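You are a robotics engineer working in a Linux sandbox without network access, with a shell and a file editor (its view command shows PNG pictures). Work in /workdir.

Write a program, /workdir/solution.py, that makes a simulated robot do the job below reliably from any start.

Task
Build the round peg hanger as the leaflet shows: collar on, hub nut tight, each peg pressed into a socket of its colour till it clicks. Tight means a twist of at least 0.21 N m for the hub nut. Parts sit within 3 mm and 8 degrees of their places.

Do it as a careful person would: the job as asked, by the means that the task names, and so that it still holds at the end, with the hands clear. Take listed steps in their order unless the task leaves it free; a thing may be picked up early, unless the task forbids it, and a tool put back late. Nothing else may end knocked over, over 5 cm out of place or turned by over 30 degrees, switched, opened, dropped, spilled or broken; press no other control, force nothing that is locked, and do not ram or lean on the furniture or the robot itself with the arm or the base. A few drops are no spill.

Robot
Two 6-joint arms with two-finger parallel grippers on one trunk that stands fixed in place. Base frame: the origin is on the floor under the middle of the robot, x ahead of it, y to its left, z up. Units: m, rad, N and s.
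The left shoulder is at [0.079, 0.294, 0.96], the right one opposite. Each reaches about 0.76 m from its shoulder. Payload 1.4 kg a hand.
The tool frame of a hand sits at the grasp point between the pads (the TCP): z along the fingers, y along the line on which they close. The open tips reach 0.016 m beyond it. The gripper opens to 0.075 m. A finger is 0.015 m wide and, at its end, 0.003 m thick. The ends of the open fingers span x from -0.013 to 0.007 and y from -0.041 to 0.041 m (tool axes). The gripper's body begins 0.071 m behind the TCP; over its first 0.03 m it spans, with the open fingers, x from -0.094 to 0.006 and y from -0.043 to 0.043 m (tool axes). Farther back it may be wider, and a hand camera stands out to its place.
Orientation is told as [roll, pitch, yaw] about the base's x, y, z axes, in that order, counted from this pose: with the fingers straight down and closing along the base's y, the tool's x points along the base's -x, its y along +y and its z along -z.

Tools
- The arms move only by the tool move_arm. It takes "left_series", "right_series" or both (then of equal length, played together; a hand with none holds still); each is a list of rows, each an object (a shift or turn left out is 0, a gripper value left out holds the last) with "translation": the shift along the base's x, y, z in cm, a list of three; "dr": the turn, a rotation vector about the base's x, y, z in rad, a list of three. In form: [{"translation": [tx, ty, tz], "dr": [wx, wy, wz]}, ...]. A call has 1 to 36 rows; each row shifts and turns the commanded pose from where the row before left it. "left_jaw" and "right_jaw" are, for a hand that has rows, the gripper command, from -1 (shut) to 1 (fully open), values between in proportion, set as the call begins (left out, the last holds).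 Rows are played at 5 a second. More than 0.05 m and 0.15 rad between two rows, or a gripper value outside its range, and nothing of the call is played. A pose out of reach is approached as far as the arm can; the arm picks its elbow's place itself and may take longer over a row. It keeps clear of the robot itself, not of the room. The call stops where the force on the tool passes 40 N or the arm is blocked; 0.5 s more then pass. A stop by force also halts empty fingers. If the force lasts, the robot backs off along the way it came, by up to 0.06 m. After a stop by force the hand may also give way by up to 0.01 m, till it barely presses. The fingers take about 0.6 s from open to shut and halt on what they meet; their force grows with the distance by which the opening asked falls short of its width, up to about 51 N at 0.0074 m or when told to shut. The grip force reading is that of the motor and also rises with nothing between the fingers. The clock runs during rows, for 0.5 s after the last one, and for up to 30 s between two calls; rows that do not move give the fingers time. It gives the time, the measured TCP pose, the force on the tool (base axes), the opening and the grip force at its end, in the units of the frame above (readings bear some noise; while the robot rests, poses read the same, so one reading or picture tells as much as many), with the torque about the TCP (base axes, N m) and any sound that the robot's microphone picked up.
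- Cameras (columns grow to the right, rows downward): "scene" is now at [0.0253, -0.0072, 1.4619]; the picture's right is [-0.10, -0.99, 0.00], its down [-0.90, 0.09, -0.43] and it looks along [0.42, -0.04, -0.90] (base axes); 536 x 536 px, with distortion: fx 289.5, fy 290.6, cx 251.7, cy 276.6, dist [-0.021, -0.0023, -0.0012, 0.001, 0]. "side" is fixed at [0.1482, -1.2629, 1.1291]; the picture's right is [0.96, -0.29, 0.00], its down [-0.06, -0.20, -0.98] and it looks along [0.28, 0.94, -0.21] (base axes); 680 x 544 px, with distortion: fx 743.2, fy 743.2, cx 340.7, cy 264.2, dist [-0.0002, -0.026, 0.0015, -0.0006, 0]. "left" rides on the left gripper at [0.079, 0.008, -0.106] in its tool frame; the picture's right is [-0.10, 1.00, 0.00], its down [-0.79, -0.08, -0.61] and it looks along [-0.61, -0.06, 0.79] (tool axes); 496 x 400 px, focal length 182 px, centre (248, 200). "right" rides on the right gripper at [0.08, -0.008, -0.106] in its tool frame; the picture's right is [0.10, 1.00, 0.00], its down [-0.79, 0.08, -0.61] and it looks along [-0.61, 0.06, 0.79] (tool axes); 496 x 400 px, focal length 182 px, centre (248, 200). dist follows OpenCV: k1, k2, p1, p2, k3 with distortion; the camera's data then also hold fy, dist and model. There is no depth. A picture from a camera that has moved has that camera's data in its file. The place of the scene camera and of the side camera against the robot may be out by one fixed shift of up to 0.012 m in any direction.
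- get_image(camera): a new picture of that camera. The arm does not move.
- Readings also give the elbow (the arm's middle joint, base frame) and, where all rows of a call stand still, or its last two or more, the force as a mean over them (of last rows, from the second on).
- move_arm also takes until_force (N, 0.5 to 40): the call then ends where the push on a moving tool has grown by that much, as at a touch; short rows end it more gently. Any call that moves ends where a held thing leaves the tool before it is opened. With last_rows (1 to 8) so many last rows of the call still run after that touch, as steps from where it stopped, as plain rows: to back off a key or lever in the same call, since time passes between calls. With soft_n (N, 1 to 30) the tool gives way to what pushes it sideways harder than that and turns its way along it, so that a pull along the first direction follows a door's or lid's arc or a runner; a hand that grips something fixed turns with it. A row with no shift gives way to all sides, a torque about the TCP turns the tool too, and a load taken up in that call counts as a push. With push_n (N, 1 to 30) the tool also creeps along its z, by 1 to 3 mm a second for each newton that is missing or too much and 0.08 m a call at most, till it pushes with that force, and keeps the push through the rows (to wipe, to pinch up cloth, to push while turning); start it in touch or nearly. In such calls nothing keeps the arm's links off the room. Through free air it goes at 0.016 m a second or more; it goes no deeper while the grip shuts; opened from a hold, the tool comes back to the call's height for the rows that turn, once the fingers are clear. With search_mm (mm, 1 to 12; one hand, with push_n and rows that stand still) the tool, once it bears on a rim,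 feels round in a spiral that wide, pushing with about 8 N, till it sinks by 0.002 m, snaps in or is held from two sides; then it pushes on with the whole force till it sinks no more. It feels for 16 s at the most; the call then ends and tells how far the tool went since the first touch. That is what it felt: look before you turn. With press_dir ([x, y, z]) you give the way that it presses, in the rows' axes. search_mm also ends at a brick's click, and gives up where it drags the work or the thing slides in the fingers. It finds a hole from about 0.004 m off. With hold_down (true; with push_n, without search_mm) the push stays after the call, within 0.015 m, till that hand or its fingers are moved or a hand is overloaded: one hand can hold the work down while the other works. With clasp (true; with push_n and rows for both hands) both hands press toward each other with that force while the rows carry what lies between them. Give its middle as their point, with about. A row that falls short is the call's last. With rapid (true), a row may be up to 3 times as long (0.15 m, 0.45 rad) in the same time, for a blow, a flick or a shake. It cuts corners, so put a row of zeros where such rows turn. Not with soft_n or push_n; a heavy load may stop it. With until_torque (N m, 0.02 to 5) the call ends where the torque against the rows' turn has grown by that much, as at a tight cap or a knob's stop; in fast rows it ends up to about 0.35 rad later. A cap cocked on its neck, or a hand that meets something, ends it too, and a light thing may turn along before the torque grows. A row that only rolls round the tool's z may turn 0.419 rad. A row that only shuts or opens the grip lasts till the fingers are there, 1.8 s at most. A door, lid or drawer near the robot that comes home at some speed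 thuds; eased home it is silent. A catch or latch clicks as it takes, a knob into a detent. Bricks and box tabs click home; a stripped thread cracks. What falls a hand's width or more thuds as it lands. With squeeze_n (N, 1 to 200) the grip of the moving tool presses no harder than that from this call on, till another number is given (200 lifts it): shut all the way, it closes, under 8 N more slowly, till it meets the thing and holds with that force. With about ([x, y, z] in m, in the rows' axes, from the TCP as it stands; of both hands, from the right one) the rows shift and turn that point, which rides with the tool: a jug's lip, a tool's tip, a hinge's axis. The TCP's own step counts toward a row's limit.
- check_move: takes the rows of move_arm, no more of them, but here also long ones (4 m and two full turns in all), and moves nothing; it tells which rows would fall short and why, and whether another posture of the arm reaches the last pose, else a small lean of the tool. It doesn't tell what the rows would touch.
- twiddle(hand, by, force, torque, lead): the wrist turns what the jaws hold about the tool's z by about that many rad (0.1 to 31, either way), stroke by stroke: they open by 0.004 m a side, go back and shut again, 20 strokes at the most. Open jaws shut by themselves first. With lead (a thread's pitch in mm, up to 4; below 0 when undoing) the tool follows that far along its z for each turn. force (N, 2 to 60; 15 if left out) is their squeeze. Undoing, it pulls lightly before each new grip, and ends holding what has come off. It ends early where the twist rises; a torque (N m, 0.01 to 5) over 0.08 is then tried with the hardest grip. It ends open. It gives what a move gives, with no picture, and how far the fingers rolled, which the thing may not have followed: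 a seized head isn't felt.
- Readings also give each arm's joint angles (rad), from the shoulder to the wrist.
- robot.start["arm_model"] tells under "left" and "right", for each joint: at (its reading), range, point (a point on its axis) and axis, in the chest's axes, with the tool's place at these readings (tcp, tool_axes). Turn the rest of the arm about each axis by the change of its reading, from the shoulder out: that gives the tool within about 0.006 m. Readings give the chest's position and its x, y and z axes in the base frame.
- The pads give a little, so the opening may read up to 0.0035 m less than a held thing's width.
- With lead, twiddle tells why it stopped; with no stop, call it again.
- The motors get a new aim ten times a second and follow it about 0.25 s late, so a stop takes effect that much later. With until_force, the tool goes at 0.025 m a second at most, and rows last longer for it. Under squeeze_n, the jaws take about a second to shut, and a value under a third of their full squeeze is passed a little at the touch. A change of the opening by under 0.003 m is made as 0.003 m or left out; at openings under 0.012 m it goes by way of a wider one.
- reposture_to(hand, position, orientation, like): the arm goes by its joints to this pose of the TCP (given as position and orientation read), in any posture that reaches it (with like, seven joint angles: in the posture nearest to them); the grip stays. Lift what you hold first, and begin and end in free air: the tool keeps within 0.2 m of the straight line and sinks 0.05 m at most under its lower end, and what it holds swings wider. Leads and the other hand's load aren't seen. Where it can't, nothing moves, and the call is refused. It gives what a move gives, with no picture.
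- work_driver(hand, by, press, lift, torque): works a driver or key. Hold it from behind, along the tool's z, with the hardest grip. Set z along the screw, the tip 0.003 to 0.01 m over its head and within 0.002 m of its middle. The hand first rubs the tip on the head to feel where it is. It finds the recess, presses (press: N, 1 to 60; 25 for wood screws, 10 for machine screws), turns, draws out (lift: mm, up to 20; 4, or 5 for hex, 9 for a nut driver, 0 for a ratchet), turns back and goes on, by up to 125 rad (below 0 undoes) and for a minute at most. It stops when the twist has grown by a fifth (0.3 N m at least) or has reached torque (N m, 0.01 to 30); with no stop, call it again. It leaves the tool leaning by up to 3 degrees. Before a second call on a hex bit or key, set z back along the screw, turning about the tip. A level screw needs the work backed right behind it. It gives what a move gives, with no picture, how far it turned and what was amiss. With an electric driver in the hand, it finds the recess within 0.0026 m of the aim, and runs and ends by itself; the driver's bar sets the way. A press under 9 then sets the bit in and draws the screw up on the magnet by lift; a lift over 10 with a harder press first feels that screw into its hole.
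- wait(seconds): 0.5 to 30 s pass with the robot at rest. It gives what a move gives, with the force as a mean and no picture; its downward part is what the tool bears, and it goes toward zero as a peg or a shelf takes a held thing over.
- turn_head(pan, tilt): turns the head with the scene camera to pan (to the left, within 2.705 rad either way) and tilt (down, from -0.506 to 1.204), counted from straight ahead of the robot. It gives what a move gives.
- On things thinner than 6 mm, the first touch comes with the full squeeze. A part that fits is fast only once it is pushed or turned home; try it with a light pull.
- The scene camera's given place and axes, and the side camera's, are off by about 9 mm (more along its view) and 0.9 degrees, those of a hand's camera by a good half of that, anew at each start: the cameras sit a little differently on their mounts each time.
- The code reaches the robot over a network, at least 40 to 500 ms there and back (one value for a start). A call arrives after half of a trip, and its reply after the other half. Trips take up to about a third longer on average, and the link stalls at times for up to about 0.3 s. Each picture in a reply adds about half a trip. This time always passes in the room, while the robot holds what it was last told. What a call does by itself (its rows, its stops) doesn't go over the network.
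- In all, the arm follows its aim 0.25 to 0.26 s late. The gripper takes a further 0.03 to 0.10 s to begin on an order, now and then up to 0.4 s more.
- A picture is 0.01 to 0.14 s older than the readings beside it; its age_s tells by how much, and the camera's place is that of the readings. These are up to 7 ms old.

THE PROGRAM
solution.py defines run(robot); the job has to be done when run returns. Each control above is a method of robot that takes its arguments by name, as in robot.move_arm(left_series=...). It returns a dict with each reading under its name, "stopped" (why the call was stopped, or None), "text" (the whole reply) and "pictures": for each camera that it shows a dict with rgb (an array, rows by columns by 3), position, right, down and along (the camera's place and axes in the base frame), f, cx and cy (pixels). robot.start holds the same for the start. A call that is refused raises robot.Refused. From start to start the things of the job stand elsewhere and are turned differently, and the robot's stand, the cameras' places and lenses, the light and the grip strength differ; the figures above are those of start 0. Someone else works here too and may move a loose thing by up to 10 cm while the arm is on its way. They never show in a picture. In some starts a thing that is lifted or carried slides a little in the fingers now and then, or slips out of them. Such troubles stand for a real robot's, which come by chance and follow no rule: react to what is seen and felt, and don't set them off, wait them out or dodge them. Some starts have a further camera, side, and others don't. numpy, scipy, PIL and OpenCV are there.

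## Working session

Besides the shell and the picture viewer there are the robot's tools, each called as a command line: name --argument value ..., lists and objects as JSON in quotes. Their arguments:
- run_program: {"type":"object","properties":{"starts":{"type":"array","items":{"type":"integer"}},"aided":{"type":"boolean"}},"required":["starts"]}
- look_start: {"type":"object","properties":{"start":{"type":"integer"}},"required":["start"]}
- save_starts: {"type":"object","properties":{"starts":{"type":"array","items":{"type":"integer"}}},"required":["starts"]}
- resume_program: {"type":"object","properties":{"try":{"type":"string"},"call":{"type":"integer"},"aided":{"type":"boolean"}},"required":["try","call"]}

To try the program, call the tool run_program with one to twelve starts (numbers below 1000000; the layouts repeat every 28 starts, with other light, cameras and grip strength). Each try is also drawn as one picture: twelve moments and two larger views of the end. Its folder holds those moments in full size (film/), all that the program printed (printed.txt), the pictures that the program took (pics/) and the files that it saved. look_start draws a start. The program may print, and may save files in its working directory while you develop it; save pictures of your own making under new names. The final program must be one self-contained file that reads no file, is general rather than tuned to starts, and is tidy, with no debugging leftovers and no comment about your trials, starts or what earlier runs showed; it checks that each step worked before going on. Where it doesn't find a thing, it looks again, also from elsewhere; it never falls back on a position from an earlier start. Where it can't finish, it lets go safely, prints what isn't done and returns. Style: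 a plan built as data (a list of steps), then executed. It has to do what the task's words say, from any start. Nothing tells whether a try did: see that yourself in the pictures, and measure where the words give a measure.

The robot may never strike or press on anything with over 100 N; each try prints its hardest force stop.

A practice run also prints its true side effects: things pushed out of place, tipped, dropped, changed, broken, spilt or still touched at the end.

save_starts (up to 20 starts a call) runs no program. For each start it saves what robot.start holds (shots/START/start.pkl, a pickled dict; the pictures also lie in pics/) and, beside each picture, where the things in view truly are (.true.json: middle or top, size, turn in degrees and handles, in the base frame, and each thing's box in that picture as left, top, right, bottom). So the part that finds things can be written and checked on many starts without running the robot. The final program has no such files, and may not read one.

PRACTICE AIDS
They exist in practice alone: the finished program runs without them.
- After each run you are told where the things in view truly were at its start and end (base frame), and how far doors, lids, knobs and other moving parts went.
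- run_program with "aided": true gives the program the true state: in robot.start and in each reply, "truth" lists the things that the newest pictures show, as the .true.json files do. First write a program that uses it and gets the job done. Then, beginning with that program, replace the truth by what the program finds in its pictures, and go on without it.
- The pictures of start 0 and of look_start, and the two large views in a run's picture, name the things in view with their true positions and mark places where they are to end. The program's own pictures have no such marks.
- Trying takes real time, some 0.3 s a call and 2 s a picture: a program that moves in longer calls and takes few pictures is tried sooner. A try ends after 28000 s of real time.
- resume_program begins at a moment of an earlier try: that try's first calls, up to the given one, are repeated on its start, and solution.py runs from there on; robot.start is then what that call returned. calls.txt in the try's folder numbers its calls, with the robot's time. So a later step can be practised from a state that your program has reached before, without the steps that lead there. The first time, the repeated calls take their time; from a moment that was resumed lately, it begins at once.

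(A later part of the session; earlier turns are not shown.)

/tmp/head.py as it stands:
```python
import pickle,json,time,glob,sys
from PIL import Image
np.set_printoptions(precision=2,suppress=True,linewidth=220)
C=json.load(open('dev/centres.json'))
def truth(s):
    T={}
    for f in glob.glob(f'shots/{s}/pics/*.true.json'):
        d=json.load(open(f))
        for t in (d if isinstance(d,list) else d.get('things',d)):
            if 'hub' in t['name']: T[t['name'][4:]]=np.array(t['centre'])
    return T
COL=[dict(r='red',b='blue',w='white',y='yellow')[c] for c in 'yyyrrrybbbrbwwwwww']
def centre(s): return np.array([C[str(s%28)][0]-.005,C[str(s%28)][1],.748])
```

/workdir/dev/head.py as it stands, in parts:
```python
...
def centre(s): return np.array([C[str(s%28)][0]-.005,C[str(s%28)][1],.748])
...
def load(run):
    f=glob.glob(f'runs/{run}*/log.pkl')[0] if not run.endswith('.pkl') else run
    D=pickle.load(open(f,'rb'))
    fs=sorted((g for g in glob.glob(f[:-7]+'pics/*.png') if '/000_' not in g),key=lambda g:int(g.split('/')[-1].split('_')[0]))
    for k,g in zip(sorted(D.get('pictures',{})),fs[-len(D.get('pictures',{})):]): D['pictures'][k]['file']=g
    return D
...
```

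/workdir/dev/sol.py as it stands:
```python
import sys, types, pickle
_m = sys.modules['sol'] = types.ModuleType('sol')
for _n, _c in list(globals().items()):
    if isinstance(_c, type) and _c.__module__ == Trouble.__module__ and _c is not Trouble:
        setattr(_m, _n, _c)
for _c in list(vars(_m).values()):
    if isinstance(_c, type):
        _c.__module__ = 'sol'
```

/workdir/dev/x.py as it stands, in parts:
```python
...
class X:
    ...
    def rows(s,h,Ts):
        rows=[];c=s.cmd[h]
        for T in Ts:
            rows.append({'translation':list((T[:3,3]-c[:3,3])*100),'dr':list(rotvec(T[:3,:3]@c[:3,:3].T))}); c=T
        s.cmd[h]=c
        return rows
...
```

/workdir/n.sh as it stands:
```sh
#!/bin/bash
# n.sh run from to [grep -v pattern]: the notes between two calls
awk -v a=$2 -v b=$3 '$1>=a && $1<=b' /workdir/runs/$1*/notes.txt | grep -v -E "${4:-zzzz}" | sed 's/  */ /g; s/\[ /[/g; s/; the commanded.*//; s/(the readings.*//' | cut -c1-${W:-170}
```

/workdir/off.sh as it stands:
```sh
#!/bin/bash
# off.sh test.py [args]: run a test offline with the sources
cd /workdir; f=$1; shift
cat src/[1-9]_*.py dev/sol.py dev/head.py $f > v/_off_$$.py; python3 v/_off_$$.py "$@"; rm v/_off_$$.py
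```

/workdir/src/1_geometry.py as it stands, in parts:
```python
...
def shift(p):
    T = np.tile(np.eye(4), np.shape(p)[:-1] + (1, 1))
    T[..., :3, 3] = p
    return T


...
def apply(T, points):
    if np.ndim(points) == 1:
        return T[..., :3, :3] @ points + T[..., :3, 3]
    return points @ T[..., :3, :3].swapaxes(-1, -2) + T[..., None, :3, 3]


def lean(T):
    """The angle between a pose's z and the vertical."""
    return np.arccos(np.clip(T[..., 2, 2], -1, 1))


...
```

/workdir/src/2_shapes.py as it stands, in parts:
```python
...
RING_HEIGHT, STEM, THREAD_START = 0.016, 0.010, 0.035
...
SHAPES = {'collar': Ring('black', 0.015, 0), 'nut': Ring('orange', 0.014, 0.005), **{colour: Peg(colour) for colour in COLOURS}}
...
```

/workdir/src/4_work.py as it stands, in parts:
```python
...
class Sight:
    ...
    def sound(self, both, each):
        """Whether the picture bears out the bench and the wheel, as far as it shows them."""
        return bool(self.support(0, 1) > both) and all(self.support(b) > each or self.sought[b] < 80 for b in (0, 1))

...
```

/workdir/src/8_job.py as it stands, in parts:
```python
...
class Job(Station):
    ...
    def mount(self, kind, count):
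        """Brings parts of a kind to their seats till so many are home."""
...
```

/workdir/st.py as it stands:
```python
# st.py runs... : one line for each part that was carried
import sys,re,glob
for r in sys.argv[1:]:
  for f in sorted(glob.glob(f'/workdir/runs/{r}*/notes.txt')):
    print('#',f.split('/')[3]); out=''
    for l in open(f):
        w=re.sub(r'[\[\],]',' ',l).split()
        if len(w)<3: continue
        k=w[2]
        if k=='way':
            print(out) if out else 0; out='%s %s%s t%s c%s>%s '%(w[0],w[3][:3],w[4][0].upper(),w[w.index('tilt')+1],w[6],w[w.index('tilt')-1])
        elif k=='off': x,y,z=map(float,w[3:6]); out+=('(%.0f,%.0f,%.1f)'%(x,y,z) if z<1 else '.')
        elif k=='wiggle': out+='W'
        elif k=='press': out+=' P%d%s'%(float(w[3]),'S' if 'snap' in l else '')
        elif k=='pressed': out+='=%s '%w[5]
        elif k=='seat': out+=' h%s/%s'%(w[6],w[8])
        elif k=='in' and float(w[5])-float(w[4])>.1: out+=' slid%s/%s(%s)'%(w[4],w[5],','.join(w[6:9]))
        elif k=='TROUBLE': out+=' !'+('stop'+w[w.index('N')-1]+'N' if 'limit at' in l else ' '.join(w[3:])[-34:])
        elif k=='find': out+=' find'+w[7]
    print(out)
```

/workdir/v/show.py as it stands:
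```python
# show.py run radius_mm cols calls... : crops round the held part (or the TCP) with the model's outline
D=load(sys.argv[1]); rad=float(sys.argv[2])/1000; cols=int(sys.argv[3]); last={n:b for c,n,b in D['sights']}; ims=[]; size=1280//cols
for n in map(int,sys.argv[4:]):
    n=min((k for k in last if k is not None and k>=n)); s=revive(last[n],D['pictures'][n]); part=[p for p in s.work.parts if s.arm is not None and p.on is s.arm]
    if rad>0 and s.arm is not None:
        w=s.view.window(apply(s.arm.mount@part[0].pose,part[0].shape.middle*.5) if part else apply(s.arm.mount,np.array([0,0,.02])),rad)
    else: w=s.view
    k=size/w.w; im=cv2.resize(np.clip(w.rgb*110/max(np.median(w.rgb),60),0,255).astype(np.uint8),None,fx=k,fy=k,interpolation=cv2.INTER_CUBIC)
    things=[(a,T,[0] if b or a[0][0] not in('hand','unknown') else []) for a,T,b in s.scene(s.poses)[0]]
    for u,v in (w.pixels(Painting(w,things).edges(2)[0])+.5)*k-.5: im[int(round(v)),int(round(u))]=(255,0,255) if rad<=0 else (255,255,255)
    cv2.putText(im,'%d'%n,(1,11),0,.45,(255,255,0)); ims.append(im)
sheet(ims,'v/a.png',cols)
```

```bash
cd /workdir && python3 st.py 021_start126 021_start121 | cut -c1-420
```

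```text
# 021_start126
 find0.94
13 colL t15 c1.5>0 ..(-0,1,-8.3) P3(-1,1,-31.7)=-0.2  h-0.8/0.44 ! camera does not make out the work find0.53 find0.57
49 nutR t25 c0.7>1 ..(0,-1,-8.9) P3(0,-1,-9.1)=-0.6  h-0.2/0.53
257 whiR t20 c0.3>19 .(0,-0,-3.2) P14S h2.8/0.60
280 whiL t20 c0.3>14 .(2,-1,-0.8) P14(1,-0,-1.5)=8.5  slid0.52/0.63(11.2,-10.2,-180.).....W. P14.=11.3 .....W. P14.=11.6 (3,2,0.8)(3,2,0.8)(3,2,0.9)(3,2,0.8)(3,2,0.8)W. P14.=11.5 .....W......W. P14.=11.4  !the white part does not go in
385 whiL t9 c0.4>17  ! camera does not make out the work
390 whiL t9 c0.4>16  slid0.51/0.65(-5.,-1.9,65.)..... !eft arm has no room to press there
408 whiL t9 c0.0>14  slid0.50/0.62(-3.3,-2.2,5.)....(4,-2,-1.6)W(4,-3,-1.5)....(3,-2,-1.7)W(4,-3,-1.7)..(1,-1,-1.6)W(3,-2,-1.6) P14(3,-2,-1.6)=8.4  slid0.46/0.57(-5.6,-3.4,65.).....W. P14.=18.3  slid0.45/0.58(-3.1,-4.,15.)....(1,2,-7.6) P14(1,2,-7.6)=2.4  slid0.50/0.61(-4.4,-3.,35.).....W. !the white part does not go in
500 whiL t11 c0.0>14 .....W. P14.=22.1 .....W. P14.=22.1 .....W. P14.=22. .....W......W. P14.=11.6 ....(-12,7,-4.6) !the white part does not go in
599 whiL t11 c2.1>14 .....W. P14.=21.3 .....W. P14.=21.2 .....W. P14.=21.1 .....W. P14.=21.2 .....W......W. !the white part does not go in.....W.W(-5,2,0.9)(-5,2,0.9)...(-5,2,0.6)W(-5,2,0.6)W(-5,2,0.6).....W(8,-1,-0.2)W(9,-1,-0.3).....W.W.....(-11,2,-0.1)W(-10,1,-0.2)W(-10,1,-0.1)(2,0,0.3).(2,0,0.4).(2,1,0.1)W(2,0,0.1)W(2,1,0.1) !the white part does not go in.....W.W..... !stop40N.....W.W......W.W......W.W......W.W.(
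# 021_start121
 find0.93
13 colL t35 c2.4>0 ..(-0,0,-7.1) P3(0,0,-31.7)=-0.2  h-0.8/0.55 find0.82 find0.74
46 nutR t70 c7.3>None  find0.76 find0.72
70 nutL t45 c2.0>1 ...W(-1,0,-4.8) P3(-1,0,-4.9)=3.6  h0.2/0.63
523 whiR t25 c0.3>19 .(2,1,0.3)(1,1,0.0)(1,0,-0.7) P14S h1.2/0.50
551 whiL t35 c0.4>14  slid0.38/0.49(-11.9,11.6,-495.)..(2,-1,-0.3)W(1,-0,-1.2) P14S h0.4/0.57
578 whiL t25 c0.0>15 ...(1,-1,-0.2) P14S h0.4/0.39
606 whiR t20 c0.3>18 .(0,0,-3.9) P14S h0.8/0.59
631 whiR t20 c0.0>16 ...(1,1,-1.6) P14S h3.6/0.60
659 whiL t25 c0.3>17  slid0.26/0.38(1.5,14.,-195.)..(1,-1,-1.2) P14(1,0,-2.2)=7.8  P20S h2.0/0.50
688 redL t45 c1.0>2 ...(-0,-0,-0.8) P14S h-0.4/0.73
714 redL t20 c0.0>5 ..(2,-1,-0.8)W(2,-1,-1.0) P14S h0.8/0.73
740 redL t55 c0.6>11 .(-0,1,-1.9) P14S h0.0/0.78
764 redL t15 c0.0>8 ..(-0,-1,-1.8) P14S h7.2/0.68
788 yelL t60 c2.9>3 ....(0,-0,-2.2) P14S h-0.4/0.82
817 yelR t20 c0.3>12 ..(2,1,-1.0)W(1,0,-1.4) P14S h-0.8/0.71
843 yelR t25 c0.0>6 (-2,-0,0.9)(1,1,-0.3)(1,1,-0.3)(1,1,-0.4) P14S h-0.4/0.65
869 yelR t20 c0.0>9 ...(0,0,-1.5) P14(0,0,-1.9)=8.1 .(1,1,-1.3)W(1,1,-1.4) P14(0,0,-1.8)=8.2 ..(1,1,0.3)W(3,3,0.1) P14(3,2,0.2)=10.2 .(3,-0,-2.2)W(3,-0,-2.5) P14S h2.8/0.69
929 bluR t30 c0.1>13  slid0.62/0.73(-10.2,11.8,135.)(-3,-0,0.5)(0,0,0.2)(1,0,-1.7) P14S h0.4/0.66
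952 bluL t25 c0.3>4 (-2,0,0.1)(-1,0,0.4).(2,-0,-0.1)W(2,-0,-0.6) P14S h1.6/0.73
981 bluR t20 c0.3>10 ....(1,1,-0.7) P14S h1.2/0.58
1012 bluL t20 c0.3>7 ....(1,-0,-2.5) P14S h0.4/0.60
```

```bash
cd /workdir && python3 st.py 021_start119 021_start137 021_start117 021_start133 | cut -c1-300 | grep -v -E '^[0-9]+ [a-zA-Z]+ t[0-9]+ c[0-9.]+>[0-9]+ \.*\([^()]*\) P14S h[-0-9./]+$'
```

```text
# 021_start119
 find0.91
13 colL t5 c1.4>0 ..(-0,-0,-9.3) P3(-0,0,-31.5)=-0.  h-0.4/0.45 find0.50 find0.63
44 nutR t60 c3.9>1  slid0.47/0.63(-2.5,3.,-115.)..(4,1,-0.0)W(-3,-2,-4.6) P3(-4,-2,-8.7)=-0.2  h-0.2/0.65
257 whiL t20 c0.3>14 ...(1,-1,-0.2) P14(0,0,-1.9)=8.1  !the white part sticks half way h9.6/0.43
291 whiR t25 c0.3>14  P14S h2.0/0.44
305 whiR t20 c0.0>15 ..(3,4,0.3)W(3,3,0.2) P14(3,4,0.2)=10.2 ..(1,1,-1.6)W(1,1,-1.7) P14S h1.6/0.39
494 redL t10 c0.4>8  slid0.36/0.51(-9.,10.5,250.)....(-2,2,-0.1)W(0,1,-2.3) P14S h3.2/0.69
523 yelR t35 c0.7>3 .(2,1,0.2)W(1,1,-0.3) P14S h0.4/0.66
570 yelR t10 c0.2>6 ....W(-0,-0,0.6) P14S h0.8/0.69
690 bluL t5 c0.6>7  slid0.32/0.44(-7.,8.5,200.).(0,-1,-1.2) P14S h-0.4/0.62
# 021_start137
 find0.90
13 colR t10 c1.7>0 ...(0,0,-6.7) P3(0,1,-31.6)=-0.1  h0.8/0.50 find0.90
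48 nutR t10 c0.7>1 .(2,-2,-2.7)W(1,-4,-7.5) P3(1,-4,-9.8)=-1.3  h-0.2/0.64
245 whiR t35 c0.5>19 (1,-5,0.6)(0,1,0.7)(0,1,-1.3) P14S h0.0/0.32
270 whiL t40 c0.6>14 (-1,-0,-0.5)(0,-0,-0.5)(1,-0,-1.3) P14(0,0,-2.2)=7.8 ..(1,-1,-1.2)W(1,-0,-1.5) P14S h1.6/0.44
309 whiL t20 c0.0>15  slid0.37/0.48(3.,-11.5,-0.)....(1,-1,-1.1) P14(1,-0,-2.1)=7.9 ....(4,-4,0.0)W(3,-2,0.1) P14(3,-2,0.0)=10. (-0,1,-0.1).(-1,1,-0.8)W(-1,0,-0.9) P14S h1.6/0.40
368 whiR t20 c0.3>18 ..(2,1,-0.2)W(1,0,-0.8) P14S h4.4/0.46
423 whiR t10 c0.0>17 .(1,-0,0.9)(1,-0,-1.6) P14S h1.2/0.57
472 redR t20 c0.0>11 ....(2,-2,0.3)W(1,0,-0.5) P14S h0.8/0.70
501 redL t20 c0.3>5 ....(1,-3,0.2)W(2,-4,0.2) P14(2,-4,0.2)=10.2 ...(1,-1,-0.5)W(2,-3,0.2) P14(2,-3,0.1)=10.1 ..(-0,-1,-0.1)W(-1,-0,-0.7) P14S h0.0/0.75
638 yelR t5 c0.1>6  slid0.49/0.66(-13.,4.2,215.)....(-1,0,-1.6) P14S h-0.8/0.72
668 yelR t10 c0.1>9 ....(1,0,-4.2) P14(1,0,-9.1)=0.9  h2.8/0.70
700 yelR t10 c0.1>9  P14S h1.6/0.63
# 021_start117
 find0.87
13 colR t15 c2.3>0 ..(1,0,-8.7) P3(0,0,-31.9)=-0.4  h1.2/0.44 find0.93
44 nutR t0 c0.4>1 .(0,0,-6.3) P3(0,0,-8.2)=0.3  h0.2/0.67
222 whiR t30 c0.4>19 ....(-0,-0,-1.4) P14(0,-0,-1.8)=8.2 ....(0,-1,-1.3)W(1,-0,-1.5) P14(1,-0,-1.5)=8.5 ...(-1,-0,-0.8)W(-1,-0,-0.8) P14S h1.6/0.58
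342 whiL t20 c0.3>15 ....(2,-2,0.3)W(2,-2,0.3) P14(2,-2,0.3)=10.3 ...(1,-0,-1.2)W(1,-0,-1.3) P14(-0,1,-3.0)=7.  P20S h4.4/0.65
416 whiR t10 c0.3>17 ....(-4,-2,-0.4)W(0,-1,-2.1) P14S h0.4/0.32
449 redR t30 c0.1>2 (-1,-3,0.7).(-0,-0,0.9)(-0,0,-1.4) P14S h1.2/0.69
477 redR t15 c0.0>11 ....(-5,-0,-0.1)W(0,1,-2.6) P14S h1.6/0.73
509 redL t20 c0.3>5 (-1,0,0.9)(-0,-0,0.0)(1,0,-1.6) P14S h1.6/0.72
560 yelR t20 c0.0>3  slid0.71/0.81(-8.3,9.2,80.)..(0,0,-1.0) P14S h1.2/0.65
# 021_start133
 find0.94
13 colR t15 c1.8>0 ..(1,0,-5.0) P3(1,1,-31.7)=-0.2  h0.0/0.35 !h approached as far as the arm can find0.58 find0.27 find0.21 ! camera does not make out the work find0.24 find0.72 !h approached as far as the arm can ! found no way there; nothing moved ! found no way there; nothing moved ! found no wa
```

```bash
cd /workdir && ./n.sh 021_start126 280 335 "nudge" | cut -c1-150; cat v/tr.py
```

```text
280 401 look 0 [243 747] [282 947] jump [-0.1 -0.8 -0.7] wheel [-2.7 -2.9 7. ]
280 401 seat white 19 high 2.8 fit 0.60
280 401 == white peg 2
280 401 way white left cost 0.3 [85. 277. 12.] to wheel 14 tilt 20 hold [-2.8 0. 59. ]
283 409 look 0 [339 257] [344 305] jump [0.5 2.7 5.3] wheel [-2.7 -3.2 8.2]
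285 411 look 0 [471 218] [491 259] jump [0.5 0.1 0.3] wheel [-2.6 -3.3 6.4]
289 415 look 0 [501 167] [539 212] jump [-0.2 -0.8 -0.1] wheel [-2.7 -3.4 5.5]
289 415 grip width 16.3 [-0.3 0.4 -0.9 -0.1 -4.1 3.4]
292 420 look 0 [357 523] [398 716] jump [1.3 1.8 -3.2] wheel [-2.9 -3.3 7. ]
294 422 look 0 [287 774] [302 933] jump [0.7 1. -1. ] wheel [-3.1 -3.5 8.8]
294 422 in hand 0.53 0.61 [2.9 -6.6 -35. ]
296 425 look 0 [268 767] [276 957] jump [0.2 -0.1 1. ] wheel [-3.1 -3.5 9.1]
296 425 off [2.1 -1.3 5.5] lean [-0.2 0. ]
298 427 look 0 [256 765] [270 948] jump [0.6 0.3 0.4] wheel [-3.1 -3.5 9.1]
298 427 off [1.5 -0.6 -0.8] lean [-0.3 0.1]
300 431 press 14.0 [0.8, -0.8, 4.9]
301 431 look 0 [256 763] [268 947] jump [-0.6 -0.6 0.2] wheel [-3.1 -3.5 9. ]
301 431 off [0.9 -0. -1.5] lean [-0.3 0.1]
301 431 pressed [0.9 -0. 8.5]
303 433 look 0 [260 441] [312 947] jump [-0.8 3.3 -3.1] wheel [-5.7 2.9 34.8]
303 433 in hand 0.52 0.63 [11.2 -10.2 -180. ]
305 435 look 0 [306 661] [325 967] jump [-0.2 -4.1 3.6] wheel [-6.8 -0.1 44.1]
305 435 off [-0.1 0. 6.9] lean [0.8 -0.6]
307 437 look 0 [297 646] [320 949] jump [-0. 0.1 0.2] wheel [-6.8 -0.3 45. ]
307 437 off [0. 0. 6.9] lean [1.1 -0.9]
309 438 look 0 [305 660] [325 958] jump [-0.4 -0.6 -0.4] wheel [-6.7 -0.4 44.7]
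309 438 off [0.1 -0. 7. ] lean [1.4 -0.8]
311 439 look 0 [310 658] [330 960] jump [0.2 0.2 0.4] wheel [-6.7 -0.4 45.3]
311 439 off [0.1 -0. 7. ] lean [1.5 -0.8]
313 442 look 0 [302 681] [319 963] jump [1.4 1. 0.7] wheel [-6.8 -0.4 44.7]
313 442 off [-0.1 0.3 6.7] lean [0.3 0.2]
313 442 wiggle
315 446 look 0 [299 672] [315 963] jump [0.4 0.5 -0.4] wheel [-5.7 -1.1 35.9]
315 446 off [-0.3 0.3 6.5] lean [-0.4 0.4]
317 450 press 14.0 [4.4, -3.3, 8.1]
318 450 look 0 [278 668] [295 964] jump [0.5 0.6 0.2] wheel [-5.7 -1.1 36.1]
318 450 off [-0.3 1.5 1.3] lean [-0.1 0.1]
318 450 pressed [-0.3 1.5 11.3]
320 452 look 0 [225 352] [309 954] jump [-2.4 5.7 -5.5] wheel [2.5 1.8 45.1]
320 452 look 1 [263 367] [312 940] jump [-1.3 2.3 -3.5] wheel [3.3 -3.3 53.7]
320 452 look 2 [256 366] [309 952] jump [-1.3 2.3 -3.5] wheel [3.4 -3.2 53.5]
320 452 in hand 0.61 0.70 [-2.5 2. 80. ]
322 455 look 0 [257 657] [267 945] jump [0.1 -6.4 4.3] wheel [4.9 -5.2 49.8]
322 455 off [-3.4 1.5 2.1] lean [2.3 -0.6]
324 457 look 0 [251 683] [263 936] jump [0.1 -1.2 0.2] wheel [6.6 -7.2 48.8]
324 457 off [-3.3 1.6 1.9] lean [2.6 -0.7]
326 458 look 0 [244 663] [256 939] jump [0.1 0.3 -0.7] wheel [7.9 -7.5 37.9]
326 458 off [-3.3 1.7 2.1] lean [2.3 -0.4]
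328 459 look 0 [224 680] [236 948] jump [0.1 0.2 0.6] wheel [10.7 -9.8 15.3]
328 459 off [-3.3 1.8 2. ] lean [2.2 -0.1]
330 462 look 0 [218 680] [231 949] jump [1.2 1.1 0.4] wheel [10.4 -10. 15.7]
330 462 off [-3.4 1.8 1.8] lean [0.8 0.4]
330 462 wiggle
332 467 look 0 [200 691] [215 934] jump [-0.3 -0.1 -0.1] wheel [12.2 -12.4 -7.3]
332 467 off [-3.4 1.9 1.9] lean [-0.3 0.4]
334 470 press 14.0 [-2.6, 2.1, 3.9]
335 470 look 0 [201 692] [218 952] jump [0.3 0.3 0.3] wheel [12.3 -12.7 -7.2]
335 470 off [-3.3 1.9 1.6] lean [0.3 0.2]
335 470 pressed [-3.3 1.9 11.6]
# tr.py runs: truth against belief for held parts: for each carry, the error (mm, tool axes) at each look, and the true tilt
for r in sys.argv[1:]:
  for d in sorted(glob.glob(f'runs/{r}*')):
    D=load(d+'/log.pkl'); L=int(d.split('start')[1]); last={n:b for c,n,b in D['sights'] if n is not None}; cur=None; print('\n#',d)
    for n,b in last.items():
        if n not in D.get('truth',{}): continue
        s=pickle.loads(b); part=[p for p in s.work.parts if p.on is s.arm and s.arm is not None]
        if not part or not s.sound(): continue
        p=part[0]; sh=SHAPES[p.kind]; T=shift(centre(L))@inv(s.poses[0])@s.arm.mount@p.pose
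        mid=apply(T,[0,0,(sh.top-STEM)/2 if isinstance(sh,Peg) else .008]); t=min(D['truth'][n],key=lambda t:norm(np.array(t['centre'])-mid)); e=(np.array(t['centre'])-mid)*1000
        if norm(e)>25: continue
        k=s.work.parts.index(p)
        if k!=cur: cur=k; cnt=0; print('\n',n,p.kind[:3],end=' ')
        cnt+=1
        if cnt in (1,3,6,12,20): print('(%.0f %.0f %.0f|%.0f/%.0f)'%(*e,t['tilt'],np.degrees(lean(T))),end='')
    del D
```

```bash
cd /workdir && ./off.sh v/show.py 021_start126 70 4 288 292 296 299 302 305 308 311 314 317 320 324
```

```text
(no output)
```

View /workdir/v/a.png

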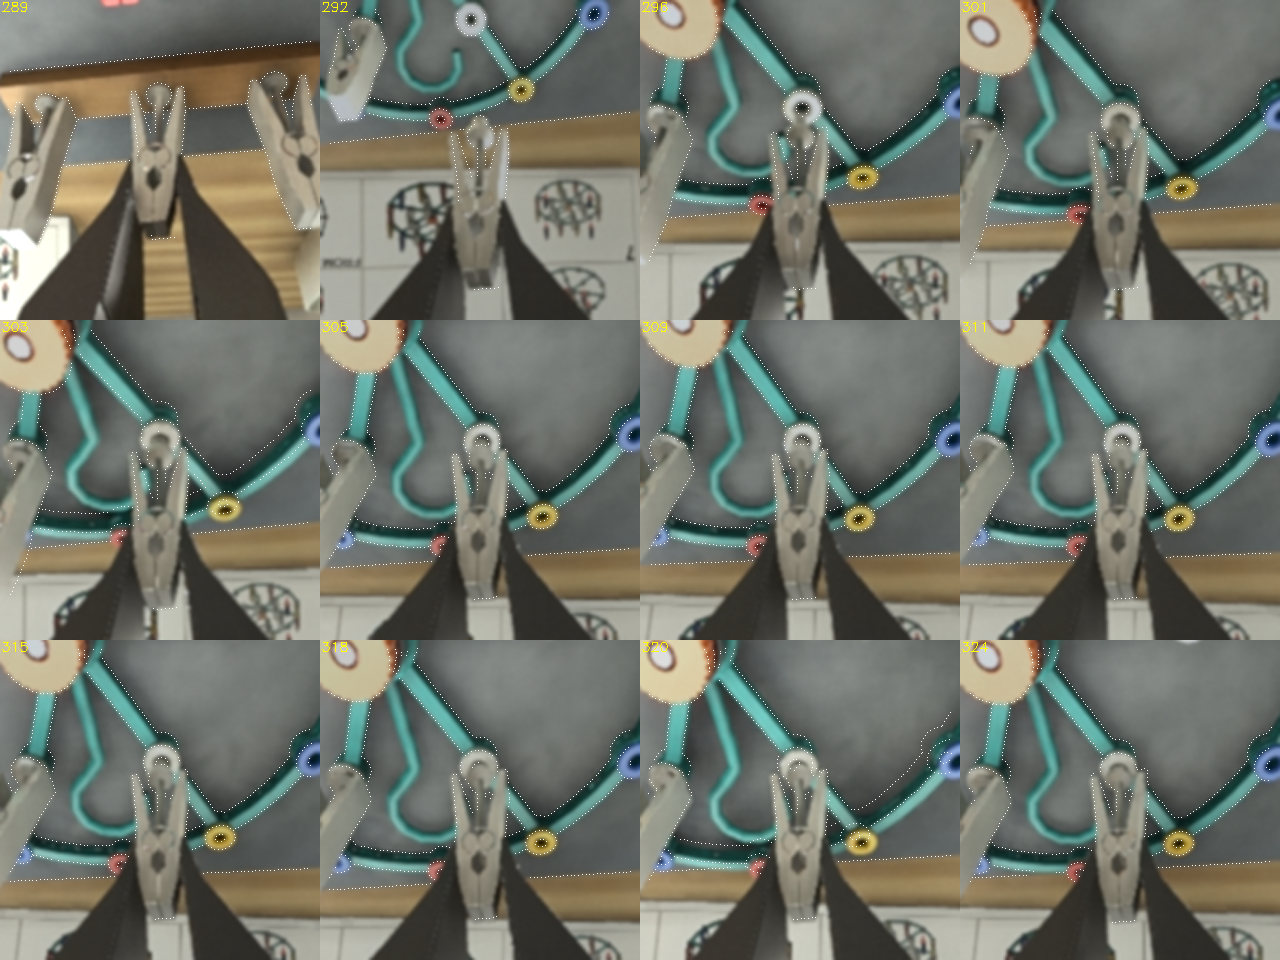

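```bash
cd /workdir && cat > v/tr.py <<'EOF'
# tr.py thr runs: truth against belief for held parts (mm, bench axes | true tilt/believed tilt); prints carries whose error passes thr
thr=float(sys.argv[1]); allE=[]
for r in sys.argv[2:]:
  for d in sorted(glob.glob(f'runs/{r}*')):
    D=load(d+'/log.pkl'); L=int(d.split('start')[1]); last={n:b for c,n,b in D['sights'] if n is not None}; cur=None; print('#',d); rows={}
    for n,b in last.items():
        if n not in D.get('truth',{}): continue
        s=pickle.loads(b); part=[p for p in s.work.parts if p.on is s.arm and s.arm is not None]
        if not part or not s.sound(.5,.3): continue
        p=part[0]; sh=SHAPES[p.kind]; T=shift(centre(L))@inv(s.poses[0])@s.arm.mount@p.pose
        mid=apply(T,[0,0,(sh.top-STEM)/2 if isinstance(sh,Peg) else .008]); t=min(D['truth'][n],key=lambda t:norm(np.array(t['centre'])-mid)); e=(np.array(t['centre'])-mid)*1000
        if norm(e)>25: continue
        rows.setdefault((s.work.parts.index(p),p.kind),[]).append((n,*e,t['tilt'],np.degrees(lean(T))))
    for (k,kind),R in rows.items():
        R=np.array(R); i=min(1,len(R)-1); allE.append(R[i,1:])
        if max(norm(R[i,1:4]),abs(R[i,4]-R[i,5]))>thr: print(int(R[0,0]),kind[:3],*['(%.0f %.0f %.0f|%.0f/%.0f)'%tuple(R[j,1:]) for j in (0,1,2,3,5) if j<len(R)])
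    del D
allE=np.array(allE); print(len(allE),'median',np.median(allE,0),'mad',1.48*np.median(np.abs(allE-np.median(allE,0)),0))
EOF
./off.sh v/tr.py 3 021
```

```text
# runs/021_start112
70 nut (-1 -4 0|1/1) (-1 -4 0|0/1) (-1 -4 -1|1/1) (-1 -4 0|1/1) (-1 -6 -0|0/1)
509 whi (0 3 -0|2/1) (1 3 -1|2/0) (1 3 -0|2/0) (0 3 0|1/1) (1 2 0|2/1)
538 red (-1 -4 1|1/0) (-4 -2 1|2/0) (2 -1 -1|2/1) (-0 -1 -2|2/2)
713 red (4 -1 -1|2/2) (4 -0 -0|0/0) (3 -0 -1|1/0) (3 -0 -1|1/1) (3 0 -1|2/1)
# runs/021_start116
568 red (-2 -2 -1|2/1) (-2 1 -2|1/0) (-3 3 -1|1/0) (-3 3 -1|1/0) (-2 3 -1|1/0)
698 yel (-2 2 0|2/1) (-3 2 0|2/0) (-3 2 0|2/0) (-3 2 -0|1/1)
820 blu (-2 2 1|1/0) (-1 2 3|0/0) (1 0 0|0/1) (0 -0 0|0/0)
# runs/021_start117
646 yel (-1 1 1|0/1) (-3 1 1|1/1) (-3 1 2|1/0) (-3 2 1|1/0) (-3 1 1|1/1)
# runs/021_start119
56 nut (3 2 1|0/1) (3 2 0|0/1) (3 1 0|0/0) (2 1 0|1/0) (3 2 1|0/0)
# runs/021_start121
939 blu (2 -1 -0|3/0) (1 -2 -0|4/1) (1 -2 -0|4/1) (1 -2 0|3/0)
1024 blu (-2 -1 0|0/0) (-3 -1 -0|0/1) (-3 -1 -0|0/0) (-3 -0 -0|0/0) (-3 -0 -0|0/0)
# runs/021_start126
# runs/021_start133
# runs/021_start137
59 nut (0 1 5|24/3) (-0 1 5|23/1) (0 1 5|24/0) (0 1 4|23/1) (-0 1 4|23/1)
573 red (0 -0 -0|0/1) (-2 3 1|1/1) (-1 4 1|1/0) (-2 4 -0|1/0) (-2 3 1|1/0)
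681 yel (0 2 1|2/1) (-2 3 2|2/0) (-2 2 2|2/1) (-2 3 2|2/0) (-2 2 2|2/0)
93 median [0.06 0.05 0.08 1.   0.4 ] mad [0.86 1.44 0.44 0.   0.29]
```

```bash
cd /workdir && cat > v/t2.py <<'EOF'
# t2.py run name from to [x y]: the truth of a thing whenever it changes
D=load(sys.argv[1]); a,b=int(sys.argv[3]),int(sys.argv[4]); L=int(sys.argv[1].split('start')[1]); last=None; near=np.array([float(x) for x in sys.argv[5:7]]) if len(sys.argv)>5 else None
for n,T in D['truth'].items():
    if not a<=n<=b: continue
    T=[t for t in T if sys.argv[2] in t['name']]
    if not T: continue
    t=T[0] if near is None else min(T,key=lambda t:norm(((np.array(t['centre'])-centre(L))*1000)[:len(near)]-near))
    c=(np.array(t['centre'])-centre(L))*1000; v=np.r_[c,t['tilt']]
    if near is not None: near=c
    if last is None or np.abs(v-last).max()>1.5: print(n,'(%.0f %.0f %.0f|%.0f)'%tuple(v),end=' '); last=v
print()
EOF
./off.sh v/t2.py 021_start137 nut 0 80; ./n.sh 021_start137 36 60 "nudge|look"; ./off.sh v/t2.py 021_start112 nut 0 920; ./off.sh v/t2.py 021_start126 nut 0 60; ./n.sh 021_start126 34 50 "nudge"
```

```text
1 (-161 -177 3|28) 57 (-159 -176 22|28) 58 (2 8 128|24) 60 (-3 2 66|23) 62 (1 2 60|24) 64 (2 -1 53|23) 66 (0 -1 49|24) 69 (-1 0 46|23) 71 (-1 3 43|0) 
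 37 69 off [0.4 0.1 -6.7] lean [-0. -0.]
 39 75 press 3.0 [0.6, 0.7, 1.1]
 40 75 off [0.5 0.8 -31.6] lean [0.1 0.1]
 40 75 pressed [0.5 0.8 -0.1]
 44 82 seat collar 0 high 0.8 fit 0.50
 44 82 == hub nut on
 46 87 head [459 172] [621 338] wheel [1.5 -0.6 -1.6]
 48 93 find nut [-160. -176.] fit 0.90 [-162.3 -180.3 3. ] axis [0. 0. 100.]
 48 93 way nut right cost 0.7 [-162.3 -180.3 -5. ] to wheel 1 tilt 10 hold [1.2 0. 17.9]
 50 98 again fit 0.81 [-0.8 1.8 0. ]
 52 101 again fit 0.87 [1.3 0.3 0. ]
 56 106 again fit 0.82 [0.5 0.8 0. ]
 56 106 grip width 27.2 [-2.2 0.3 1.9 -3.4 -15.4 3.7]
1 (55 -377 8|0) 68 (54 -376 26|0) 69 (-3 -4 126|1) 71 (-5 -4 63|0) 73 (2 -1 59|1) 75 (0 -4 58|1) 77 (-1 -0 47|1) 80 (-1 -2 43|0) 106 (-3 -2 43|0) 122 (-4 -0 43|0) 155 (-5 2 41|0) 202 (-6 4 40|0) 228 (-4 4 39|0) 256 (-3 5 37|0) 302 (-3 7 37|0) 639 (-11 3 84|19) 640 (-20 -3 92|22) 641 (29 110 117|40) 643 (18 63 36|0) 
1 (-52 -389 4|48) 60 (-51 -388 21|48) 
 34 54 press 3.0 [-6.0, 5.1, 2.4]
 35 54 look 0 [96 943] [115 1187] jump [0.8 -0.3 -0.1] wheel [0.7 0.5 -0.7]
 35 54 off [-0.8 1.2 -31.7] lean [-0. -0.2]
 35 54 pressed [-0.8 1.2 -0.2]
 39 60 look 0 [706 458] [856 865] jump [-2.5 -1. -2.6] wheel [1. 0.2 0.7]
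 39 60 seat collar 0 high -0.8 fit 0.44
 39 60 == hub nut on
 41 65 head [431 197] [613 329] wheel [2.5 -0.1 1.8]
 43 68 look 0 [178 192] [506 348] jump [0.1 5.7 -0.7] wheel [1.3 0.2 2.1]
 43 68 look 1 [179 187] [500 351] jump [0.1 5.6 -0.6] wheel [1.3 0.3 0.5]
 43 68 look 2 [178 193] [500 352] jump [-0.1 6. -1.2] wheel [1.5 -0.6 -0.1]
 43 68 TROUBLE the right camera does not make out the work
 47 75 look 0 [388 70] [650 117] jump [0.4 5.2 -0.7] wheel [0.8 0. -1.3]
 47 75 find nut [-64. -380.] fit 0.53 [-57.8 -381.4 12. ] axis [24.2 -71.8 65.3]
 49 83 look 0 [171 6] [276 7] jump [2.6 3.1 0.8] wheel [0.8 -0.1 -1.4]
 49 83 find nut [-64. -380.] fit 0.57 [-52.5 -386.3 3.1] axis [14.9 -74.3 65.3] two
 49 83 way nut right cost 0.7 [-53.7 -380.4 -2.1] to wheel 1 tilt 25 hold [-3. 0. 17.3]
```

```bash
cd /workdir && ./n.sh 021_start112 556 575 "look|in hand" | cut -c1-110; echo; grep -E "stroke|TROUBLE" runs/021_start121/notes.txt | awk '{printf "%s:%s ", $1, $5}'; echo; ./n.sh 021_start121 470 523 "look|nudge" | awk '{printf "%s ", ($3=="turn")? $6 : "\n"$0}' | cut -c1-200
```

```text
557 689 nudge [-1.2 -2.3 -4.7] -> [-0.6 -1.7 -2.3]
558 690 nudge [-0.6 -1.7 -2.3] -> [-0.1 -0.7 1.4]
560 691 grip width 12.9 [-2.5 0.2 -4. -9.4 -10.1 0.4]
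567 701 off [-3.1 -0.7 0.3] lean [0.6 0.3]
569 702 off [-1.8 -0.5 1.2] lean [0.4 0.2]
571 703 off [1. 0.1 3.3] lean [-0.3 0.1]
573 705 off [5.7 1.1 0.7] lean [-1.4 -0.2]
573 705 wiggle
575 710 off [6. 0.1 0.7] lean [-1.6 -0.3]

98:2.2172387999323697 107:34.79 116:34.12 124:33.43 131:32.87 141:32.21 151:31.52 161:31.04 168:30.32 176:29.74 186:29.15 196:28.76 206:28.52 215:28.45 273:28.46 331:28.57 340:28.54 350:28.36 408:28.10 466:27.79 
0.03 0.15 0.06 0.09 0.04 0.05 0.06 0.01 0.04 0.01 0.05 -0.03 0.03 0.07 0.04 0.04 0.09 0.14 0.08 0.08 0.12 0.12 0.39 0.69 
523 631 head [492 211] [630 344] wheel [-15.7 -12.8 -5. ] 
523 631 == white peg 1 
523 631 way white right cost 0.3 [85. -222. 12.] to wheel 19 tilt 25 hold [-2.7 0. 58.7] 
```

```bash
cd /workdir && for r in 112 116 117 119 126 137; do echo "# $r $(grep strokes runs/021_start$r/notes.txt | head -1 | cut -c1-70)"; grep -E " stroke | turn |TROUBLE|== white peg 1" runs/021_start$r/notes.txt | awk '/white peg 1/{exit} {if($3=="stroke") printf " [%s]", $5; else if($3=="turn") printf " %d", $6*100; else printf " !!"}' | cut -c1-900; echo; done
```

```text
# 112  85   122 strokes right 1.6848036072830004 -0.9151963927169998 14.9999
 [34.92] !! [35.52] [34.97] [34.74] [34.43] [34.18] [33.78] [33.62] [33.26] [33.11] [32.52] [32.39] [32.06] [31.48] [31.22] [30.89] [30.66] [30.23] [29.95] [29.62] [29.25] [29.02] [28.67] [28.53] [28.28] -1 4 3 1 2 0 1 2 1 -3 -5 -1 -7 [28.02] 2 2 2 1 12 23 38 53 62

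# 116  90   155 strokes left 0.4682372877022637 -1.6317627122977365 30.00000
 [35.45] [35.20] [34.66] [34.30] [33.83] [33.52] [33.03] [32.64] [32.17] [31.78] [31.32] [30.87] [30.42] [30.06] [29.63] [29.20] [28.80] [28.41] -2 -2 3 2 1 3 0 4 7 1 1 2 4 4 18 24 39 [28.05] 27 56 66

# 117  68   109 strokes right 2.114875573637529 -1.285124426362471 14.999999
 [35.10] [34.57] [33.84] [33.13] [32.58] [31.90] [31.15] [30.50] [29.77] [29.15] [28.42] 0 -5 0 -3 -3 1 -5 -1 2 -2 -1 -5 3 0 4 2 -1 2 1 -2 1 -2 0 0 -7 0 -1 [27.84] -3 10 19 41 46

# 119  73   130 strokes right 2.4980126315104685 -0.901987368489532 14.99999
 [35.21] [34.68] [33.91] [33.08] [32.72] [31.77] [31.09] [30.50] [29.95] [29.12] [28.49] [28.55] [28.30] 0 0 1 3 0 -2 2 -4 2 3 3 3 -2 0 -1 2 3 5 17 32 18 24 18 34 36 32 38

# 126  77   124 strokes right 2.477202799468002 -0.9227972005319984 14.99999
 !! [34.63] [33.91] [33.14] [32.52] [31.95] [31.42] [30.71] [30.19] [29.39] [28.77] [28.36] 1 0 1 -1 -1 1 -1 3 3 5 1 4 4 -1 4 3 -1 1 2 -3 1 2 1 4 1 0 3 [27.80] -3 2 0 -2 -2 0 -3 3 2 3 5 2 5 12 31 42 55

# 137  74   142 strokes right 2.142022376758994 -1.2579776232410065 14.99999
 [34.87] [34.20] [33.48] [32.93] [32.15] [31.65] [30.81] [30.22] [29.45] [28.92] [28.32] -5 4 0 4 0 7 1 2 4 2 0 2 5 1 0 1 0 -1 1 6 -2 0 2 2 1 1 -1 [27.61] -1 -2 0 3 -2 1 3 8 20 34 44 49
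```

```bash
cd /workdir && ./n.sh 021_start121 196 470 "nudge" | awk '{if($3=="turn") printf "%d ", $6*100; else print "\n"$0}' | grep -v '^$' | cut -c1-220 | head -40; ./n.sh 021_start112 84 104 | cut -c1-150
```

```text
196 378 stroke z 28.76 width 27.8
198 382 free 0.3925984326564689 0.17
202 388 look 0 [170 1133 44] [175 1261 57] jump [0.6 1.1 0.5] wheel [-5.3 -3.2 -5.7] [0. 0. 0.1 -0. 0. -0. ]
206 393 stroke z 28.52 width 28.6
208 395 free 1.5946377819756956 0.08
211 398 look 0 [149 1103 46] [153 1245 60] jump [0.6 -1. -0.2] wheel [-7.1 -4.6 -6.8] [-0. 0. 0.1 -0. -0. 0. ]
215 403 stroke z 28.45 width 28.6
-2 -2 3 -2 1 0 -2 -2 0 0 -4 3 4 0 1 5 7 6 -1 2 9 6 2 1 2 
269 440 look 0 [133 1109 49] [137 1246 59] jump [-0.7 0.5 -0.5] wheel [-9.4 -6.1 -7.6] [-0. 0. 0.6 -0. 0. 0. ]
273 445 stroke z 28.46 width 28.6
-1 3 -9 0 -2 5 1 2 -2 4 5 0 -1 -3 3 5 0 4 1 1 6 0 4 4 3 
327 482 look 0 [122 1113 43] [126 1250 59] jump [0. 0.4 0.5] wheel [-12.5 -8. -7.2] [0. 0. 0.8 -0. 0. 0. ]
331 486 stroke z 28.57 width 28.6
333 489 free 1.352223201329565 0.12
336 492 look 0 [111 1111 46] [116 1237 58] jump [0.1 -0.5 -0.3] wheel [-13.6 -9. -6.8] [-0. 0. 0.1 -0. 0. 0. ]
340 497 stroke z 28.54 width 27.8
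342 499 free 1.5101467476078896 0.15
346 504 look 0 [107 1125 49] [111 1252 57] jump [0.1 0.2 0.4] wheel [-13.9 -9.3 -6.7] [-0. 0. -0. -0. 0. 0.]
350 508 stroke z 28.36 width 27.8
6 -1 6 7 2 2 4 -2 1 2 -6 8 2 4 3 7 10 8 6 3 9 2 5 1 1 
404 545 look 0 [103 1127 41] [106 1255 58] jump [-0.3 -0.5 -0.3] wheel [-14.4 -9.5 -6.8] [-0. 0. 0.4 -0. 0. -0. ]
408 550 stroke z 28.10 width 28.1
-1 -1 5 -1 0 0 -2 8 2 5 1 0 1 4 6 5 7 7 6 3 5 3 6 3 4 
462 586 look 0 [103 1117 46] [106 1267 55] jump [0.4 0.7 0.5] wheel [-15.5 -10.1 -6.6] [-0. 0. 0.3 -0. 0. 0. ]
466 591 stroke z 27.79 width 27.8
2 3 
 85 122 look 0 [529 767] [568 908] jump [0.4 -3.1 0. ] wheel [-1.2 -1.5 -6.5]
 85 122 seat nut 1 high -0.2 fit 0.68
 85 122 == hub nut tight
 85 122 strokes right 1.6848036072830004 -0.9151963927169998 14.999999999999996
 87 126 look 0 [277 1003] [292 1083] jump [6.8 -5.1 -3.7] wheel [-1.2 -2.1 -5.4]
 89 128 look 0 [228 1160 46] [231 1284 55] jump [-3.9 2.4 2.7] wheel [-1.2 -1.8 -6.3] [-0. 0. 0.1 0. -0. 0. ]
 90 129 nudge [7.8 -0.5 -14.7] -> [6.9 0.6 -15.1]
 91 130 nudge [6.9 0.6 -15.1] -> [7.4 0.6 -15.4]
 92 131 nudge [7.4 0.6 -15.4] -> [8.2 1. -16.2]
 93 132 stroke z 34.92 width 0.0
 93 132 TROUBLE the fingers missed the nut
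 96 136 strokes right 0.784130485159416 -0.8158695148405842 14.999999999999996
 98 140 look 0 [385 978] [401 1105] jump [2.9 -0.1 -3.6] wheel [-1.2 -1.9 -5.4]
100 142 look 0 [303 1106 50] [313 1272 57] jump [-5.2 0.7 3.8] wheel [-1.2 -1.6 -4.7] [0. -0. 0.6 0. 0. -0. ]
101 142 nudge [3.2 -1.4 -4.6] -> [-1. 1.1 -2.6]
102 143 nudge [-1. 1.1 -2.6] -> [2.1 1.1 1.7]
103 144 nudge [2.1 1.1 1.7] -> [2.2 0.5 1.8]
104 146 stroke z 35.52 width 26.6
```

```bash
cd /workdir && grep " strokes" runs/021_start121/notes.txt; ./off.sh v/show.py 021_start121 45 4 103 204 213 271 329 348 464 520
```

```text
 98   176 strokes right 2.2172387999323697 -0.9827612000676306 14.999999999999996
```

View /workdir/v/a.png

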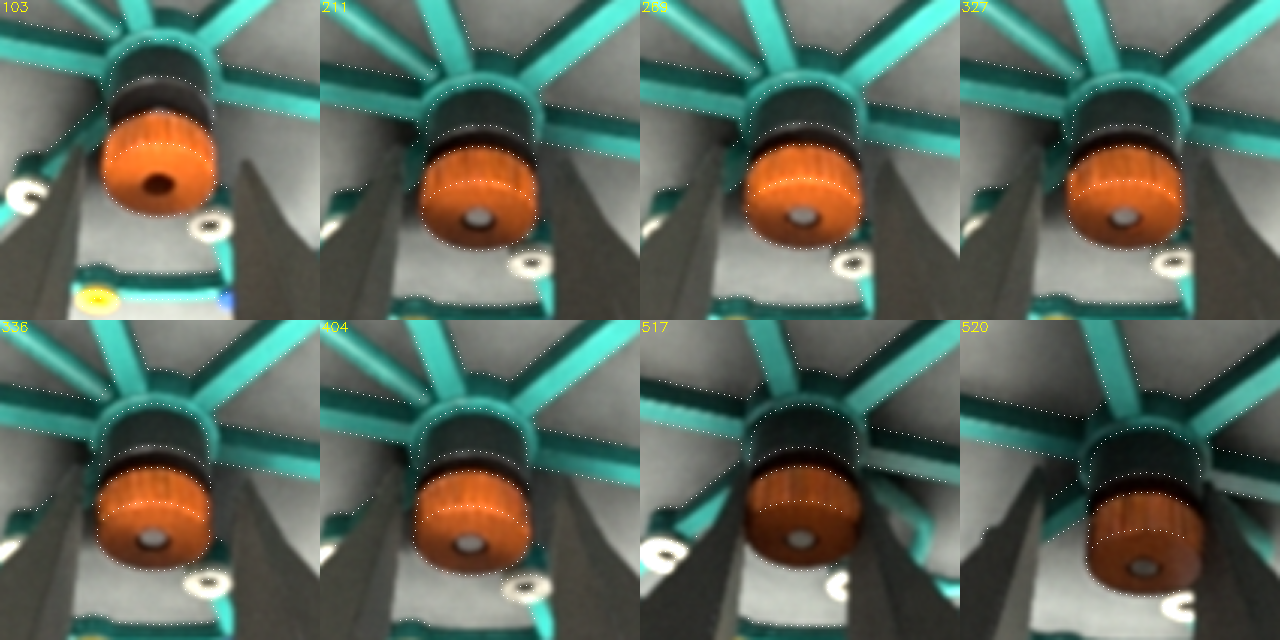

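```bash
cd /workdir && W=200 ./n.sh 021_start133 44 100 "nudge|reply.*heard" | head -40; for r in 112 116 117 119 121 126 137; do echo "# $r $(grep -E ' grip ' runs/021_start$r/notes.txt | sed -n 2p | awk '{print $5}') : $(grep -E ' stroke ' runs/021_start$r/notes.txt | awk '{printf "%s ", $7}')"; done
```

```text
 45 100 reply move_arm {'left hand out of reach, approached as far as the arm can': 'row 1 (row 1: the arm would meet the other arm; short by 0.012 m and 0.017 rad)'}
 45 100 TROUBLE left hand out of reach, approached as far as the arm can
 50 107 look 0 [344 352] [365 395] jump [2.2 3.4 -6.7] wheel [0.3 0.3 -0.9]
 50 107 find nut [-148. -204.] fit 0.58 [-154.5 -190.2 12. ] axis [-75.7 9.9 64.5]
 53 122 look 0 [449 33] [625 52] jump [0.9 0.3 0.1] wheel [-0.2 -0.5 0.8]
 53 122 find nut [-148. -204.] fit 0.27 [-149.3 -176.7 22.4] axis [-99.4 -6.4 9.1] two
 55 130 head [425 192] [574 279] wheel [2.4 -1. -1.7]
 57 137 look 0 [393 384] [434 528] jump [0.4 -2.1 2. ] wheel [0.6 0.3 1. ]
 59 143 look 0 [103 361] [285 649] jump [-2.1 -0.6 0.2] wheel [0.3 0.3 -0.8]
 59 143 look 1 [107 359] [289 650] jump [-2.2 -0.8 0.4] wheel [0.4 0.3 -0.6]
 59 143 look 2 [106 357] [288 649] jump [-1.5 -0.6 -0.1] wheel [1.1 1. 2. ]
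 62 155 look 0 [89 0] [111 0] jump [2.3 -11.4 14.3] wheel [0.3 0.3 -0.8]
 62 155 find nut [-116. 448.] fit 0.21 [-108.6 442.7 3.1] axis [-27.6 33. 90.3]
 64 162 look 0 [173 65] [305 975] jump [3.8 -3. -5.1] wheel [1.3 0.8 -24.1]
 64 162 look 1 [248 935] [268 1101] jump [2.1 30.4 -14. ] wheel [0.2 0.2 0.1]
 64 162 look 2 [248 935] [268 1101] jump [2.1 30.4 -14. ] wheel [0.2 0.2 0.1]
 64 162 TROUBLE the left camera does not make out the work
 68 174 look 0 [579 0] [646 0] jump [-1. 11.9 -5.8] wheel [0.3 0.3 -0.8]
 68 174 find nut [-116. 448.] fit 0.24 [-98. 430.9 6. ] axis [-98.1 12.5 -14.7]
 70 181 head [428 180] [574 268] wheel [2.9 -1.6 -0.6]
 72 186 look 0 [326 512] [366 573] jump [-0.3 1.4 1.9] wheel [0.8 0.5 -1.5]
 72 186 find nut [-148. -204.] fit 0.72 [-157.8 -198.9 12. ] axis [-74.8 10. 65.7]
 73 190 reply move_arm {'right hand out of reach, approached as far as the arm can': "row 8 (row 8: the arm would meet the robot's body; short by 0.003 m and 0.052 rad)"}
 73 190 TROUBLE right hand out of reach, approached as far as the arm can
 76 193 TROUBLE it found no way there; nothing moved
 79 196 TROUBLE it found no way there; nothing moved
 82 200 TROUBLE it found no way there; nothing moved
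 82 200 == letting go
 85 203 TROUBLE it found no way there; nothing moved
 88 206 TROUBLE it found no way there; nothing moved
 91 209 TROUBLE it found no way there; nothing moved
# 112 26.6 : 0.0 26.6 26.6 26.6 26.6 26.6 27.0 27.0 27.0 27.0 26.6 26.6 26.6 26.2 26.2 26.2 26.2 26.2 26.2 26.2 26.2 26.2 26.6 26.6 26.2 26.2 
# 116 26.6 : 26.6 26.6 26.6 26.6 26.6 26.6 26.4 26.4 26.4 26.4 26.4 26.4 26.4 26.2 26.2 26.4 26.4 26.4 26.4 
# 117 26.4 : 26.4 26.6 26.6 26.4 26.6 26.4 26.6 26.2 26.8 26.2 26.8 26.4 
# 119 26.8 : 26.3 26.8 26.2 26.7 26.3 26.7 26.4 26.5 26.5 26.6 26.5 26.1 26.8 
# 121 26.7 : 26.7 26.5 26.2 26.5 26.2 27.8 26.5 26.2 27.8 27.8 27.8 28.6 28.6 28.6 28.6 27.8 27.8 28.1 27.8 
# 126 26.6 : 26.2 26.6 26.2 26.6 26.2 26.6 26.2 26.6 26.2 26.6 26.4 26.6 
# 137 27.2 : 26.7 26.1 26.7 26.3 26.7 26.3 26.7 26.2 26.6 26.4 26.5 26.6 
```

```bash
cd /workdir && ./off.sh v/show.py 021_start133 0 3 48 55 58 62 66 70
```

```text
(no output)
```

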